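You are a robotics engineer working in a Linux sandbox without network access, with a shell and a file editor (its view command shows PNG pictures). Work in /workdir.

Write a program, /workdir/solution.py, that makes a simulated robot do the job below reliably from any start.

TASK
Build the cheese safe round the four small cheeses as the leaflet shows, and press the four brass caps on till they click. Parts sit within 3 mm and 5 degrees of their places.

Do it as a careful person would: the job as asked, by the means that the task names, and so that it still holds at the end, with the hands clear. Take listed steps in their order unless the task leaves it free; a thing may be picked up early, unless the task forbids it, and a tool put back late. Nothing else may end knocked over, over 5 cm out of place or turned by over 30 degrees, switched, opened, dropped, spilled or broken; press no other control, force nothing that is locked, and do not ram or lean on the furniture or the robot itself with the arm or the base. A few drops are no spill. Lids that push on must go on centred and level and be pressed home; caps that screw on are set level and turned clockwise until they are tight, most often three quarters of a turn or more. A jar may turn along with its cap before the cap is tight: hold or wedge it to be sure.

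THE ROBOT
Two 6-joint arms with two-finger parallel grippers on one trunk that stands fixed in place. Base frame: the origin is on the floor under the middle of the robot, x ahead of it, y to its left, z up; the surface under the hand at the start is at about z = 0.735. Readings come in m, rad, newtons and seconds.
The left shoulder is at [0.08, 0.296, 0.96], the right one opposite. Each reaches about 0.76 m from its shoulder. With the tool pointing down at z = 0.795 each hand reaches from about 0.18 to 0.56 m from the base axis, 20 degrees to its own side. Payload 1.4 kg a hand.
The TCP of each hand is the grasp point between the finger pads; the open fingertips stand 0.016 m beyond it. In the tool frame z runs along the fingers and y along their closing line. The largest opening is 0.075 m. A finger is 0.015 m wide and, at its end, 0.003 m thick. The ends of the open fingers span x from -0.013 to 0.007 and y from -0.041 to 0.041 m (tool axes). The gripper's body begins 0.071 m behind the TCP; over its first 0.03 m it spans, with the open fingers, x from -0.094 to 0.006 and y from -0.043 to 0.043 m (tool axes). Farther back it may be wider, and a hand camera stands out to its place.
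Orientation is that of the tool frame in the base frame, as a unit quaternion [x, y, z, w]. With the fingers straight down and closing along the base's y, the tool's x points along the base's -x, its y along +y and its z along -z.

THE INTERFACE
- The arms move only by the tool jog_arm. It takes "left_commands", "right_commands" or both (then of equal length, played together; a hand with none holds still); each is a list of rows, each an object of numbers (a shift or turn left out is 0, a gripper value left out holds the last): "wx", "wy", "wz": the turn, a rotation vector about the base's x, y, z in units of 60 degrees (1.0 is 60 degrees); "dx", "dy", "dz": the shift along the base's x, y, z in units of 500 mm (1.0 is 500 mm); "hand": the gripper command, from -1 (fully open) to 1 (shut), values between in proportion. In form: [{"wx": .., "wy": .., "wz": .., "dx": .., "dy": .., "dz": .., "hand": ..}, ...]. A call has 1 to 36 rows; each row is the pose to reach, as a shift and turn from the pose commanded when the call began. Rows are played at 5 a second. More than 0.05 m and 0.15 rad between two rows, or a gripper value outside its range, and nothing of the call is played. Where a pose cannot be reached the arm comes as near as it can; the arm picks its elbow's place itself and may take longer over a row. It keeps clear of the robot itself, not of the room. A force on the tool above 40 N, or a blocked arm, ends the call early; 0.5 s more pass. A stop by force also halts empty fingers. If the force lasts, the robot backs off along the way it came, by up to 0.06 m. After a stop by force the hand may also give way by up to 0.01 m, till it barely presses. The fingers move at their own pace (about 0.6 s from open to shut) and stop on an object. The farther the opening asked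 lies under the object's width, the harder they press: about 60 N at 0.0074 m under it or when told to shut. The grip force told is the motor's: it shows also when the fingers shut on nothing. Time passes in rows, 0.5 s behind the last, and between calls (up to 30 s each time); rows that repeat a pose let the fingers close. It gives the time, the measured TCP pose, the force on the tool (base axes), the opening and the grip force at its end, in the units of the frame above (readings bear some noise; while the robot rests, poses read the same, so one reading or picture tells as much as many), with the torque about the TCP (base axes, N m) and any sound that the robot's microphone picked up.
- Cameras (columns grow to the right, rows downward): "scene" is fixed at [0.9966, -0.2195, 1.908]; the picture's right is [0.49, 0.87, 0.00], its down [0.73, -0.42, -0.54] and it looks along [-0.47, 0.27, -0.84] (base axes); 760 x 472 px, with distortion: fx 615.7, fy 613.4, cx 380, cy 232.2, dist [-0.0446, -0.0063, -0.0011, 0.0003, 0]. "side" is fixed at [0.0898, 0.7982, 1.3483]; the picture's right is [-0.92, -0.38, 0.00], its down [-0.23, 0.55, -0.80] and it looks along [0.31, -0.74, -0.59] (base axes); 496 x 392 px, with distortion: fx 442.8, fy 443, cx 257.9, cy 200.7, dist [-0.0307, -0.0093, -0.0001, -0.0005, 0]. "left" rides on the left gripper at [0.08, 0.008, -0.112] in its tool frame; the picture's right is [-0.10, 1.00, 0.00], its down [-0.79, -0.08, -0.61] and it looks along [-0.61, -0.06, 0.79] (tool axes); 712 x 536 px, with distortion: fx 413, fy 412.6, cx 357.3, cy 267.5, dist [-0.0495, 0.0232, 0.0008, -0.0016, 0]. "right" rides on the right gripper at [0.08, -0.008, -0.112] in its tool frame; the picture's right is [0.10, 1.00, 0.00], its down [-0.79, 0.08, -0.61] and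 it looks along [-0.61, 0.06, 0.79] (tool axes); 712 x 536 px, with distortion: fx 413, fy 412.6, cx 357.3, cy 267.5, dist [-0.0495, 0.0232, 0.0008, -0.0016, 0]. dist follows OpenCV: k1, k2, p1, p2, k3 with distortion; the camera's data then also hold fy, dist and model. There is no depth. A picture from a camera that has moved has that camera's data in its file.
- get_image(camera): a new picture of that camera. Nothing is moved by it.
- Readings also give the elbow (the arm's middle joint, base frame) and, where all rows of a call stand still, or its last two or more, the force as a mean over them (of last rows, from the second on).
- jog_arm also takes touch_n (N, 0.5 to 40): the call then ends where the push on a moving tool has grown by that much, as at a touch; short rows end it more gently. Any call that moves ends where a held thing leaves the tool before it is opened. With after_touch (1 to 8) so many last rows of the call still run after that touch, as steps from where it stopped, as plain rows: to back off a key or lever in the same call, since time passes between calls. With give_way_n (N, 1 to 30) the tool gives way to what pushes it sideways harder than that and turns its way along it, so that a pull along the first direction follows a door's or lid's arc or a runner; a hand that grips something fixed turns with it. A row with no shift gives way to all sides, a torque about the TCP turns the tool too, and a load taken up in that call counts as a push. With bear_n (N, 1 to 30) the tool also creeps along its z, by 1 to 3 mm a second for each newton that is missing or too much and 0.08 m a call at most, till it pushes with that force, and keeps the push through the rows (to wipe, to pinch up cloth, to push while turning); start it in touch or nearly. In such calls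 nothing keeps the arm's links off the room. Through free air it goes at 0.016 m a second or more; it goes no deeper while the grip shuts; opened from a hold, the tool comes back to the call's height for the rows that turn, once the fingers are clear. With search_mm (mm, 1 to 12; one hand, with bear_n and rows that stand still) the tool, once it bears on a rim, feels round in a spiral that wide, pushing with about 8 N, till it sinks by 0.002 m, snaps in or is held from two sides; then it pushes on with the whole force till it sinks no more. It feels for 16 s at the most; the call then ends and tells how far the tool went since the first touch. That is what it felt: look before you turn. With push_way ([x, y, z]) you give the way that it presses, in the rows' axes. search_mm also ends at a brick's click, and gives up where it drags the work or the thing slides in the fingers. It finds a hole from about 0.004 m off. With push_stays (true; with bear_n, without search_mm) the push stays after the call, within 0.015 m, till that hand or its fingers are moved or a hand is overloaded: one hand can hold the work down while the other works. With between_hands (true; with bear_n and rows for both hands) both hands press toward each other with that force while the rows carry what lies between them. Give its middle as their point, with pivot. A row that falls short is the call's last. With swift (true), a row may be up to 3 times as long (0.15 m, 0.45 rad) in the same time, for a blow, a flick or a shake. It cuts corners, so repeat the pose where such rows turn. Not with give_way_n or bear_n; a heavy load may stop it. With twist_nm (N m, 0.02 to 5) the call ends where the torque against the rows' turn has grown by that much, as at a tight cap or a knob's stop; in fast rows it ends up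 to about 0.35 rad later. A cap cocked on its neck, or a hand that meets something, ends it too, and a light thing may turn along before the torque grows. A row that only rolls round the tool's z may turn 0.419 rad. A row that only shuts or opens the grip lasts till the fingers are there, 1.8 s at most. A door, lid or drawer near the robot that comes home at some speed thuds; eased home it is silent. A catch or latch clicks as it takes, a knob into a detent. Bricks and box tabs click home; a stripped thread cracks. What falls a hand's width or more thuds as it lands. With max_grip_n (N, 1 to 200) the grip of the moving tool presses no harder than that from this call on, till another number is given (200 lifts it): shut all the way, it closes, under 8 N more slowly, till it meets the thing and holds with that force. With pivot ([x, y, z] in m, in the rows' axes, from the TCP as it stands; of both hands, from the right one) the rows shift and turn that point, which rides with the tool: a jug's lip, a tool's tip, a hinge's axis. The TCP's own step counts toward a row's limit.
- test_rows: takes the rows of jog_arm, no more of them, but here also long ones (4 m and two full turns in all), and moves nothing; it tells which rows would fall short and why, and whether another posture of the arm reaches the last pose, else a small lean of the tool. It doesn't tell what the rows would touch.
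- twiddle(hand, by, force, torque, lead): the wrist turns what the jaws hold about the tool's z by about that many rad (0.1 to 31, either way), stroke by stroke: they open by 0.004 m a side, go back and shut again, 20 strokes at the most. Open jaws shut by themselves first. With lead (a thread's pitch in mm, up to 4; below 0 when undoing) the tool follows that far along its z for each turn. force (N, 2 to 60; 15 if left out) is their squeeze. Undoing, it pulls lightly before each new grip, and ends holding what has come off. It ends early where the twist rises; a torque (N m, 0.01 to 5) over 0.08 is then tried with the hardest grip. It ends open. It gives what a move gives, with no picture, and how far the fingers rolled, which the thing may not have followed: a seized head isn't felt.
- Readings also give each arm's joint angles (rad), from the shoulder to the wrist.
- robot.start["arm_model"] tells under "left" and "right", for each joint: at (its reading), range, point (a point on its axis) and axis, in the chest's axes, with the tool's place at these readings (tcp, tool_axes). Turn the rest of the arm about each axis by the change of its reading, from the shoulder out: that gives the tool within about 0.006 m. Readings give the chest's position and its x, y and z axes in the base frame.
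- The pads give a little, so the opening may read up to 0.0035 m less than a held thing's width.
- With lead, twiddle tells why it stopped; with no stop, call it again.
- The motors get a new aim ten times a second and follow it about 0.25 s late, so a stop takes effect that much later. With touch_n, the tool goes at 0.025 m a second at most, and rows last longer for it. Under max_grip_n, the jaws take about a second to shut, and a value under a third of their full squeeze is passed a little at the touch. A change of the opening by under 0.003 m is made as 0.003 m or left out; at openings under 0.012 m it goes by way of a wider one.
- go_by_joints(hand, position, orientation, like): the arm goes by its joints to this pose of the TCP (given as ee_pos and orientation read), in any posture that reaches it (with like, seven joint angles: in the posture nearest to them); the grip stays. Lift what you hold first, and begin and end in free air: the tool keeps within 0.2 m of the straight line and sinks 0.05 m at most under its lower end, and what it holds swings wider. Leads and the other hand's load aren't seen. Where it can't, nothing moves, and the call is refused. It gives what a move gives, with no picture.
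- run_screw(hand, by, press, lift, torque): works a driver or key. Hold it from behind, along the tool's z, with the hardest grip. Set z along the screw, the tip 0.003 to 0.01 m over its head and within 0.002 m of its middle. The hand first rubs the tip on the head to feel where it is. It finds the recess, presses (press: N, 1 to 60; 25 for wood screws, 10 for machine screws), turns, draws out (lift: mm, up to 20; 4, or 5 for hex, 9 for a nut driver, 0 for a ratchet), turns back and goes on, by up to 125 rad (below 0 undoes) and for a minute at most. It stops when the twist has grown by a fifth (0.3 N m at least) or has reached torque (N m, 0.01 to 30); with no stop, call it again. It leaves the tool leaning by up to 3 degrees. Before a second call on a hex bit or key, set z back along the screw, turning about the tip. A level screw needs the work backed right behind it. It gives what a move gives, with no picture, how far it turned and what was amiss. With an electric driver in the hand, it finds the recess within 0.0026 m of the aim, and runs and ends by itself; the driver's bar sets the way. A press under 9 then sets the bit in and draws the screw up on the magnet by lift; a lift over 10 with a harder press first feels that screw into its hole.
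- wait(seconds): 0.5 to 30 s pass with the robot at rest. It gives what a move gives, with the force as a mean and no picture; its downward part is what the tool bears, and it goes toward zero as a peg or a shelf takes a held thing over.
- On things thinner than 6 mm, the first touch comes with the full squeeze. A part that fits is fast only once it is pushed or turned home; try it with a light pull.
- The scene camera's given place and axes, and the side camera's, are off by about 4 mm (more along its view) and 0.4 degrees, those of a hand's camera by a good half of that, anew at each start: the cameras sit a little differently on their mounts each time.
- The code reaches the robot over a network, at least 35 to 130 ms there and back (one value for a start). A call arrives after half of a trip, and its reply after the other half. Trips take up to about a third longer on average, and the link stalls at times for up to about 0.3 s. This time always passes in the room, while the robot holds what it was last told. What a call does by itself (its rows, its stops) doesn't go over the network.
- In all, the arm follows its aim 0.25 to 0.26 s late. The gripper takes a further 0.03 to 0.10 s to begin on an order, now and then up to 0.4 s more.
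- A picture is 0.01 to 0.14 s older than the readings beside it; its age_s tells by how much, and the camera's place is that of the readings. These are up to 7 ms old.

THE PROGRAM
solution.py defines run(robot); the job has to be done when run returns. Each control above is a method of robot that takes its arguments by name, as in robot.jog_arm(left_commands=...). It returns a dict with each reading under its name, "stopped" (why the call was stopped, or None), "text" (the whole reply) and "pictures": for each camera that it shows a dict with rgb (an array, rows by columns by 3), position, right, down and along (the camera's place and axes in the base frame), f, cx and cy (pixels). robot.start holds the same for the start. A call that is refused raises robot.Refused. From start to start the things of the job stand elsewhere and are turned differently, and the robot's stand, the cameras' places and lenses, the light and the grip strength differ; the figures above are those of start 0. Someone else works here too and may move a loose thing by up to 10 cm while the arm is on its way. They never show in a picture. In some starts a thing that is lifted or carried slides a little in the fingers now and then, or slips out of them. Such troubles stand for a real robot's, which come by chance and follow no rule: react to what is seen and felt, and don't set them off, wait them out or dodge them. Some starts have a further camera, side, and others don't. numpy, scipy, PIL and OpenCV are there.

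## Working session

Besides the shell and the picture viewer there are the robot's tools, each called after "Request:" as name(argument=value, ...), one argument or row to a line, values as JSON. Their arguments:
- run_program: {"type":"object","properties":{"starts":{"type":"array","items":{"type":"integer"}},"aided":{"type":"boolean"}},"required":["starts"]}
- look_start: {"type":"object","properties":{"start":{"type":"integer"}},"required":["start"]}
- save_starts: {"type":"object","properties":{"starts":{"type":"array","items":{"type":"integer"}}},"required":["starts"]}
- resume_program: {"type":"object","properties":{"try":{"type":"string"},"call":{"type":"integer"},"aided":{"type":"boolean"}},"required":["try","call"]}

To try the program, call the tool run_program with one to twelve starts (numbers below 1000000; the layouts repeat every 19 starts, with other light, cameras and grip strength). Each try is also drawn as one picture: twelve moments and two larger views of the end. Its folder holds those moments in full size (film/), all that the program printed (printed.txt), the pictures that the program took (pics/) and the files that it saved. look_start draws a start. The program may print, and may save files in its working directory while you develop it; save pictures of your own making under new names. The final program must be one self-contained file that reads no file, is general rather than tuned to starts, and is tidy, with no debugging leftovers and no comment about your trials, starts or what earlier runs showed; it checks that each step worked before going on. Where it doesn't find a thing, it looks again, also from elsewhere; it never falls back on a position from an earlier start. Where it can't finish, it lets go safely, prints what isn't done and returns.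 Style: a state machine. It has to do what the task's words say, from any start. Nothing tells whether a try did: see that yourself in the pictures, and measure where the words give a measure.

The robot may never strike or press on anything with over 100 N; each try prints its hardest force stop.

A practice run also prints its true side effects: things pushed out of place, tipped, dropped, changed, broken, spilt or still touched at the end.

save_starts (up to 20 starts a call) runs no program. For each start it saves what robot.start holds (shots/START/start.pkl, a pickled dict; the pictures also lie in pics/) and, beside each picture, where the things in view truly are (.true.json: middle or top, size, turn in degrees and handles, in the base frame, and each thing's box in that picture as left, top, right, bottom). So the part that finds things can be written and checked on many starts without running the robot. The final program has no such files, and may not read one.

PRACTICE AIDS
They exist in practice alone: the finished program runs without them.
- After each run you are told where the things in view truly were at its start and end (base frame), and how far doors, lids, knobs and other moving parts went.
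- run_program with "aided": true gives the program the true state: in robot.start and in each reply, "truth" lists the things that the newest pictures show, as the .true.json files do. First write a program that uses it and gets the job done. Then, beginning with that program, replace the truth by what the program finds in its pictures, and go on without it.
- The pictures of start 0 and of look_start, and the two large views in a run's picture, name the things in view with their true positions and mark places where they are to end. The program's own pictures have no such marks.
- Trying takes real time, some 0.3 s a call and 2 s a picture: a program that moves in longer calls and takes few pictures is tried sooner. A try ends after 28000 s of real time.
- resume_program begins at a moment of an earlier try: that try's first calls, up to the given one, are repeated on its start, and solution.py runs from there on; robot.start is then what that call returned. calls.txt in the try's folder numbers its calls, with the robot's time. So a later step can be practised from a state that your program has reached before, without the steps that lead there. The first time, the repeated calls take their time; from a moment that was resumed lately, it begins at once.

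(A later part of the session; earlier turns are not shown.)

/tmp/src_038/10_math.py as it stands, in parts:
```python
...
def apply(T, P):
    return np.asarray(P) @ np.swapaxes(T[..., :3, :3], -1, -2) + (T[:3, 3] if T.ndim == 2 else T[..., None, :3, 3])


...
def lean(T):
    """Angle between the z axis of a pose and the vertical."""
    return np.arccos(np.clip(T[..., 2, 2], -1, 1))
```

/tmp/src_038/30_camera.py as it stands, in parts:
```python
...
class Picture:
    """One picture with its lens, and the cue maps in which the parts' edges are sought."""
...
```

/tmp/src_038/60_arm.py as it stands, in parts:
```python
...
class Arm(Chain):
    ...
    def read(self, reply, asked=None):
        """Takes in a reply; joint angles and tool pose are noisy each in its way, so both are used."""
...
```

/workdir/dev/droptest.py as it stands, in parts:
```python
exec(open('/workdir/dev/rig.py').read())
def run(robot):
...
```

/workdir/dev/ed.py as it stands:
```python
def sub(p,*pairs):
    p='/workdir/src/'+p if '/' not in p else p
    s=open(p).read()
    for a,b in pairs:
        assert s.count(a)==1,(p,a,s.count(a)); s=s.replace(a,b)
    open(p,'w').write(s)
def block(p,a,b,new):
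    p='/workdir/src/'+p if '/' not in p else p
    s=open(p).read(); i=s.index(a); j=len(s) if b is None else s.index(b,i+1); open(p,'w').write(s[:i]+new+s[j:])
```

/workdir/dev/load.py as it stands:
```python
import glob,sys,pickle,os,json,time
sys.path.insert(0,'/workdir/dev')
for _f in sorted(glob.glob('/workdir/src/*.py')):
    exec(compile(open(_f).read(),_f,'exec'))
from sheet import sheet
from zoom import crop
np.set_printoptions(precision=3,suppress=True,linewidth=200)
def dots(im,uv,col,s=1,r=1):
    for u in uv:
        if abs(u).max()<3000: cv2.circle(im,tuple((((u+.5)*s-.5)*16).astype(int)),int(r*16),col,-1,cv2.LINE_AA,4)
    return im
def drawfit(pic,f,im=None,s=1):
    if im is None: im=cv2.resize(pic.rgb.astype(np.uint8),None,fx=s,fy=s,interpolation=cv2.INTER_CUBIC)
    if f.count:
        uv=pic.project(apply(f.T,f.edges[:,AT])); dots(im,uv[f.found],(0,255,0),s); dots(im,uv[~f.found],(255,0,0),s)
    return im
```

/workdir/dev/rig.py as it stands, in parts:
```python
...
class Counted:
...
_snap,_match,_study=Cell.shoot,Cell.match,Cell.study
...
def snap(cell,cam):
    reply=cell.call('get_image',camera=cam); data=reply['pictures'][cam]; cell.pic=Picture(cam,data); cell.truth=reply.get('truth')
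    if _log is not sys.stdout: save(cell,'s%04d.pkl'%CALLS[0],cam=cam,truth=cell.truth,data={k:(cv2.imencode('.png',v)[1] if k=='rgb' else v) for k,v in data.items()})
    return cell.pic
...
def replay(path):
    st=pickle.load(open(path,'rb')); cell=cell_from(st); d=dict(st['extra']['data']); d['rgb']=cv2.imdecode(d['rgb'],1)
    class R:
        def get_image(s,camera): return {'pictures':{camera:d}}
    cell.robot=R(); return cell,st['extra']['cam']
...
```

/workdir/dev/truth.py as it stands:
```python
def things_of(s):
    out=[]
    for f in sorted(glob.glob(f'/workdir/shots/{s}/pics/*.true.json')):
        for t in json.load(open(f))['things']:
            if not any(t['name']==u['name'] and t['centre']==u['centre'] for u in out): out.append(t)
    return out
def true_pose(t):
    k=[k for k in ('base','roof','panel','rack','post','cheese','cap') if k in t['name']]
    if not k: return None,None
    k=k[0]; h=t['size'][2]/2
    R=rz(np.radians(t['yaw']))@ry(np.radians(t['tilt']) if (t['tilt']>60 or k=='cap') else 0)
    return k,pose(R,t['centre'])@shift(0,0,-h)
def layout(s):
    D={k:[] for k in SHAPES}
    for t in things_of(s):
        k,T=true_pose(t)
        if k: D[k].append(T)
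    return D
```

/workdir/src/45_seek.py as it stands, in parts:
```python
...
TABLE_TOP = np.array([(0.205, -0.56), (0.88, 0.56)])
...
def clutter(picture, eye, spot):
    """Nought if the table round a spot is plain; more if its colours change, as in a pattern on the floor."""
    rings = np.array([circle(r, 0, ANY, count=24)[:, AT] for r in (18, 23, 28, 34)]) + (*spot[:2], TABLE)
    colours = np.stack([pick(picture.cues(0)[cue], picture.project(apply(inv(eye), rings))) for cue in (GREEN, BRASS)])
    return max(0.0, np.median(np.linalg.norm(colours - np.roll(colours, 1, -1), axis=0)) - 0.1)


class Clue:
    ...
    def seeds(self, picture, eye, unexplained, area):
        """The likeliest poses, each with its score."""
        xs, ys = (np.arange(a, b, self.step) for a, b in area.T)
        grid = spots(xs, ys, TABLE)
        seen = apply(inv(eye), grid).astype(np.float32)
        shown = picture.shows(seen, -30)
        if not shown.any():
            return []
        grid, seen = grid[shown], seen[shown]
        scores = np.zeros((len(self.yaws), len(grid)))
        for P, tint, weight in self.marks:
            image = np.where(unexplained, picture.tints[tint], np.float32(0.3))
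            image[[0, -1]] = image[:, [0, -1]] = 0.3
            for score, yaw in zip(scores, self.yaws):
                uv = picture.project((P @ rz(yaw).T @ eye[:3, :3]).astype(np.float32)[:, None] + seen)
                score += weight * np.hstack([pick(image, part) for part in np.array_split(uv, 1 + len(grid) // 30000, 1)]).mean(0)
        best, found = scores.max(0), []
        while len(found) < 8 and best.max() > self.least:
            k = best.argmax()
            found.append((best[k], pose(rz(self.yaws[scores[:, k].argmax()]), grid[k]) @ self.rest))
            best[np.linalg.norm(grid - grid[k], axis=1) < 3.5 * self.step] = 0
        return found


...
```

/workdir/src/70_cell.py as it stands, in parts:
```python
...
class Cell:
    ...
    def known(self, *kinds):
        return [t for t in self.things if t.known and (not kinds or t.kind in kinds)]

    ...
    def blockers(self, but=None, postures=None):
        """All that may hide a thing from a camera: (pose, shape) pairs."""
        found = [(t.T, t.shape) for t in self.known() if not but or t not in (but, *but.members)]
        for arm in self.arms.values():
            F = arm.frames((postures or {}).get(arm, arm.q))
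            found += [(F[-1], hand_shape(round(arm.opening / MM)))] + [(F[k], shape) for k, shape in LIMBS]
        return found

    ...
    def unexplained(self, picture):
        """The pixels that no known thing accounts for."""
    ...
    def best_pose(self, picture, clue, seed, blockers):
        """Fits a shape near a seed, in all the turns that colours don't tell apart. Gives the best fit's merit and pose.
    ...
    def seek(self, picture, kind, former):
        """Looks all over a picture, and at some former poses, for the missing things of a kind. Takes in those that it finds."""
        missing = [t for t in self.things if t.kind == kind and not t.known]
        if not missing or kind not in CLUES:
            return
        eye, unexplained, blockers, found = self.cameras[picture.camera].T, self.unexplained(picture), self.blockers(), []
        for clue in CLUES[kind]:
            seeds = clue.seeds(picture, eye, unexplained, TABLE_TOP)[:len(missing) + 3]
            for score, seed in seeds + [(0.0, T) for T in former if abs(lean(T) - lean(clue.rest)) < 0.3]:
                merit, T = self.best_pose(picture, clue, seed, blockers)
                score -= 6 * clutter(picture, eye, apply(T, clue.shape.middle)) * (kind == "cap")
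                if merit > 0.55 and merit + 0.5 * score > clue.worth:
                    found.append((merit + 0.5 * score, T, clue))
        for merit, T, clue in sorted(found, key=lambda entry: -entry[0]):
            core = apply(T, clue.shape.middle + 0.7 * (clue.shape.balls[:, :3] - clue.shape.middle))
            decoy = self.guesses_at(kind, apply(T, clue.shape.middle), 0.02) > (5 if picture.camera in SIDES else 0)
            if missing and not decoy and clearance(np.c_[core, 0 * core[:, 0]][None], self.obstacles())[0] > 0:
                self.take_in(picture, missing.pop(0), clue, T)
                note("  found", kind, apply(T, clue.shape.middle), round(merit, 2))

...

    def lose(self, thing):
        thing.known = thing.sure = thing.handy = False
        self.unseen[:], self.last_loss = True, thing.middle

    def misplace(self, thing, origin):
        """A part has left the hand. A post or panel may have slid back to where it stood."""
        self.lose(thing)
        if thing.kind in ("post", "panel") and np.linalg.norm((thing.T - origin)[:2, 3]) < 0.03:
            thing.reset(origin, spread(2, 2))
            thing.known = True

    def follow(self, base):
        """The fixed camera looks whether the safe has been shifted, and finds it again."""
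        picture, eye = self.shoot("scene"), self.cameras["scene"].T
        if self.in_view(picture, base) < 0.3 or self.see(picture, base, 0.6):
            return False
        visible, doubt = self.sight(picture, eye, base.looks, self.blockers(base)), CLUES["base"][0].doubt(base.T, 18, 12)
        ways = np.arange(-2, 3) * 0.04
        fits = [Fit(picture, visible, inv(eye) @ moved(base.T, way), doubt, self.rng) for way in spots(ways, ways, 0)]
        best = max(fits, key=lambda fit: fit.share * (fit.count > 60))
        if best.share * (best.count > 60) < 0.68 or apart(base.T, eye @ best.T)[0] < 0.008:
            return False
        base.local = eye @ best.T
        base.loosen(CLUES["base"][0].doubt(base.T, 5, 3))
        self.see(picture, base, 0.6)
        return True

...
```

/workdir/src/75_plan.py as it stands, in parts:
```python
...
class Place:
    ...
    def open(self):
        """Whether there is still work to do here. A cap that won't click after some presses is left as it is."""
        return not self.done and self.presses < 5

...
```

View /workdir/v/a.png

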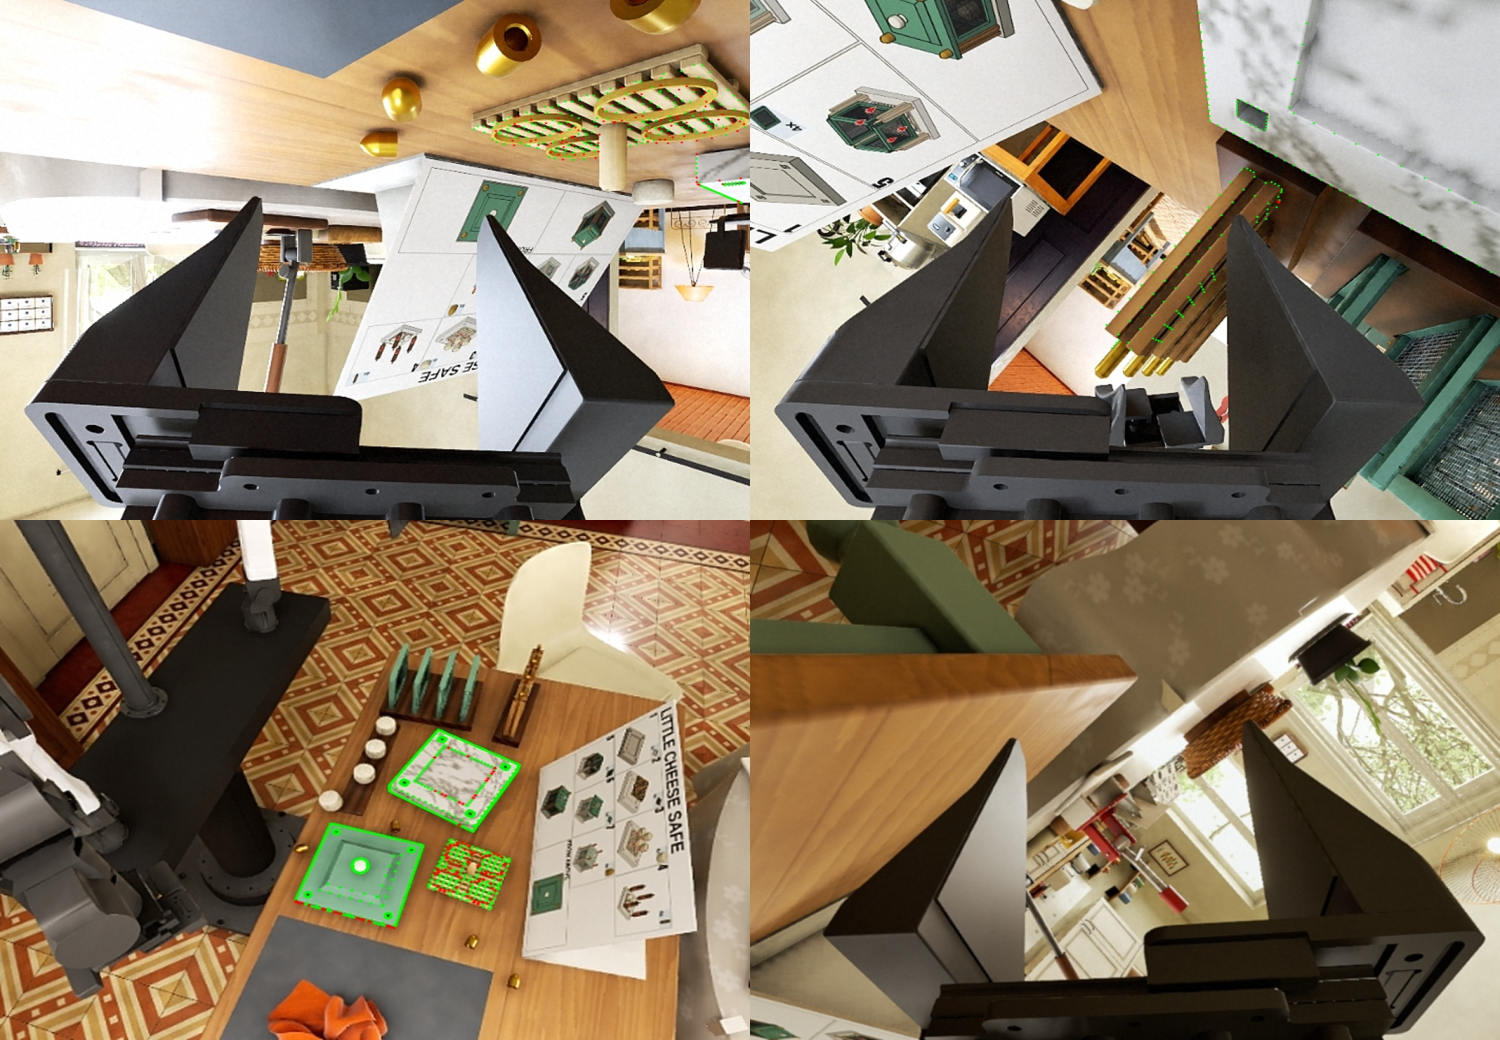

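```bash
cd /workdir; cat > /tmp/a.py <<'EOF'
exec(open('/workdir/dev/rig.py').read())
for f,spot in(('039_start101/s0014',(.572,-.295)),('039_start108/s0004',(.33,-.2)),('039_start108/s0010',(.33,-.2))):
    cell,cam=replay('runs/%s.pkl'%f); pic=Picture(cam,cell.robot.get_image(cam)['pictures'][cam]); former=[t.T for t in cell.known('cap')]
    for t in cell.things:
        if t.kind=='cap': t.known=False
    _study(cell,pic); eye,un,bl=cell.cameras[cam].T,cell.unexplained(pic),cell.blockers(); print(f,cam)
    for clue in CLUES['cap'][:1]:
        for score,seed in clue.seeds(pic,eye,un,TABLE_TOP)[:7]+[(0,T) for T in former]:
            merit,T=cell.best_pose(pic,clue,seed,bl); m=apply(T,clue.shape.middle)
            print('  ',m,'score %.2f merit %.2f clutter %.2f'%(score,merit,clutter(pic,eye,m)))
EOF
OMP_NUM_THREADS=1 python3 /tmp/a.py
```

```text
039_start101/s0014 right
   [ 0.7  -0.24  0.74] score 0.98 merit 0.98 clutter 0.00
   [ 0.64 -0.28  0.74] score 0.87 merit 0.98 clutter 0.00
   [ 0.71 -0.23  0.74] score 0.83 merit 0.78 clutter 0.00
   [ 0.63 -0.29  0.74] score 0.81 merit 0.98 clutter 0.00
   [ 0.71 -0.24  0.74] score 0.77 merit 0.98 clutter 0.00
   [ 0.72 -0.22  0.74] score 0.77 merit 0.58 clutter 0.00
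   [ 0.53 -0.28  0.74] score 0.76 merit 0.93 clutter 0.00
   [ 0.7  -0.24  0.74] score 0.00 merit 0.96 clutter 0.00
   [ 0.58 -0.29  0.74] score 0.00 merit 1.06 clutter 0.03
   [ 0.53 -0.28  0.75] score 0.00 merit 0.00 clutter 0.01
   [ 0.63 -0.28  0.74] score 0.00 merit 0.98 clutter 0.00
039_start108/s0004 scene
   [ 0.47 -0.09  0.74] score 0.88 merit 0.94 clutter 0.00
   [ 0.65 -0.28  0.74] score 0.85 merit 0.90 clutter 0.00
   [ 0.73 -0.34  0.74] score 0.85 merit 0.83 clutter 0.00
   [0.88 0.43 0.74] score 0.84 merit 0.67 clutter 0.08
   [0.87 0.43 0.74] score 0.69 merit 0.74 clutter 0.06
   [ 0.47 -0.1   0.74] score 0.67 merit 0.74 clutter 0.00
   [ 0.3  -0.03  0.74] score 0.65 merit 0.68 clutter 0.42
   [ 0.47 -0.09  0.75] score 0.00 merit 0.87 clutter 0.00
   [ 0.73 -0.34  0.74] score 0.00 merit 0.80 clutter 0.00
   [0.88 0.43 0.74] score 0.00 merit 0.71 clutter 0.09
   [ 0.65 -0.28  0.74] score 0.00 merit 0.98 clutter 0.00
039_start108/s0010 right
   [ 0.47 -0.09  0.74] score 0.89 merit 1.22 clutter 0.00
   [ 0.6  -0.09  0.74] score 0.50 merit 0.59 clutter 0.18
   [ 0.47 -0.08  0.74] score 0.50 merit 1.22 clutter 0.00
   [ 0.47 -0.1   0.75] score 0.00 merit 0.62 clutter 0.01
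   [ 0.73 -0.34  0.74] score 0.00 merit 0.00 clutter 0.00
   [0.88 0.43 0.74] score 0.00 merit 0.00 clutter 0.00
   [ 0.65 -0.28  0.74] score 0.00 merit 0.00 clutter 0.00
```

```bash
cd /workdir; cat > /tmp/cf2.py <<'EOF'
exec(open('/tmp/cf.py').read().split("for name,S")[0])
def g(d,p):
    R=d['C'].reshape(5,24,3)[:4]; R2=np.stack([(R[...,1]-R[...,0])/.3,(.3*R[...,0]+.7*R[...,1]-R[...,2])/.35],-1)
    st=np.linalg.norm(R2-np.roll(R2,1,1),axis=2)
    if p>0: return np.percentile(st,p)
    m=st.mean(0); w=-p
    return min(np.roll(m,k)[:w].mean() for k in range(24))
for p in(50,35,25,-8,-12):
    a,b=[np.percentile([g(d,p) for d in S],[5,25,50,75,90,97,99]) for S in(real,fake)]; print(p,a,b)
EOF
python3 /tmp/cf2.py
```

```text
50 [0.045 0.061 0.078 0.101 0.134 0.206 0.296] [0.132 0.247 0.337 0.505 0.627 0.763 0.881]
35 [0.032 0.045 0.055 0.069 0.088 0.11  0.157] [0.066 0.113 0.189 0.286 0.361 0.488 0.531]
25 [0.025 0.034 0.043 0.053 0.065 0.082 0.1  ] [0.028 0.075 0.126 0.18  0.243 0.308 0.33 ]
-8 [0.037 0.05  0.066 0.086 0.135 0.204 0.273] [0.067 0.188 0.297 0.463 0.556 0.659 0.737]
-12 [0.043 0.061 0.085 0.146 0.213 0.344 0.522] [0.2   0.308 0.414 0.538 0.644 0.753 0.805]
```

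```bash
cd /workdir; python3 - <<'EOF'
exec(open('dev/ed.py').read())
sub('45_seek.py',('''    return max(0.0, np.median(np.linalg.norm(colours - np.roll(colours, 1, -1), axis=0)) - 0.1)''',
'''    return 8 * max(0.0, np.percentile(np.linalg.norm(colours - np.roll(colours, 1, -1), axis=0), 40) - 0.08)'''),
('while len(found) < 8 and','while len(found) < 24 and'),('< 3.5 * self.step] = 0','< max(3.5 * self.step, 0.015)] = 0'))
block('70_cell.py','            seeds = clue.seeds(picture','        for merit, T, clue in sorted(found','''            seeds = clue.seeds(picture, eye, unexplained, TABLE_TOP)
            seeds += [(0.8, T) for T in former if abs(lean(T) - lean(clue.rest)) < 0.3]
            if kind == "cap":
                seeds = [(score - clutter(picture, eye, apply(T, clue.shape.middle)), T) for score, T in seeds]
            for score, seed in sorted(seeds, key=lambda seed: -seed[0])[:len(missing) + len(former) + 3]:
                merit, T = self.best_pose(picture, clue, seed, blockers)
                if merit > 0.55 and merit + 0.5 * score > clue.worth:
                    found.append((merit + 0.5 * score, T, clue))
''')
block('70_cell.py','    def lose(self','    def follow(','''    def lose(self, thing):
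        thing.known = thing.sure = thing.handy = False

    def suspect(self, spot):
        """Begins a search anew, from a spot outwards."""
        self.unseen[:], self.last_loss = True, spot

    def misplace(self, thing):
        """A part has got away from where it was."""
        self.lose(thing)
        self.suspect(thing.middle)

''')
EOF
grep -n "misplace\|\.lose(\|origin" src/80_build.py src/75_plan.py | cut -c1-150
python3 - <<'EOF'
import cv2,numpy as np,glob,re,pickle
ims=[]
for s in (103,104,105,107):
    L=open('/workdir/runs/039_start%d/log.txt'%s).read()
    sc=[int(x) for x in re.findall(r'\[(\d+)\] look scene',L)][-1]
    hs=[int(x) for x in re.findall(r'\[(\d+)\] look (?:left|right)',L) if int(x)>sc][:2]
    for k,n in enumerate([sc]+hs):
        im=cv2.imdecode(pickle.load(open('/workdir/runs/039_start%d/s%04d.pkl'%(s,n),'rb'))['extra']['data']['rgb'],1)[:,:,::-1]
        if k==0: im=im[80:260,300:540]
        ims.append(cv2.resize(im,(500,376),interpolation=cv2.INTER_CUBIC if k==0 else cv2.INTER_AREA))
cv2.imwrite('/workdir/v/a.png',np.vstack([np.hstack(ims[i:i+3]) for i in range(0,12,3)]))
EOF
```

```text
src/80_build.py:174:        cell.lose(self.thing)
src/80_build.py:207:        move.origin, self.snaps, self.fumbles = thing.T, self.cell.snaps, 0
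src/80_build.py:270:        cell.misplace(thing, self.seat())
src/80_build.py:387:        self.resume, self.move.origin = self.inspect, self.thing.T
src/80_build.py:402:            cell.misplace(thing, self.move.origin)
src/80_build.py:460:                self.cell.misplace(thing, self.move.origin)
src/75_plan.py:138:    """For a thing at the origin: the fingers lie over it, and their tips reach down beyond it."""
src/75_plan.py:215:        self.cost, self.place, self.origin = np.inf, place, None
```

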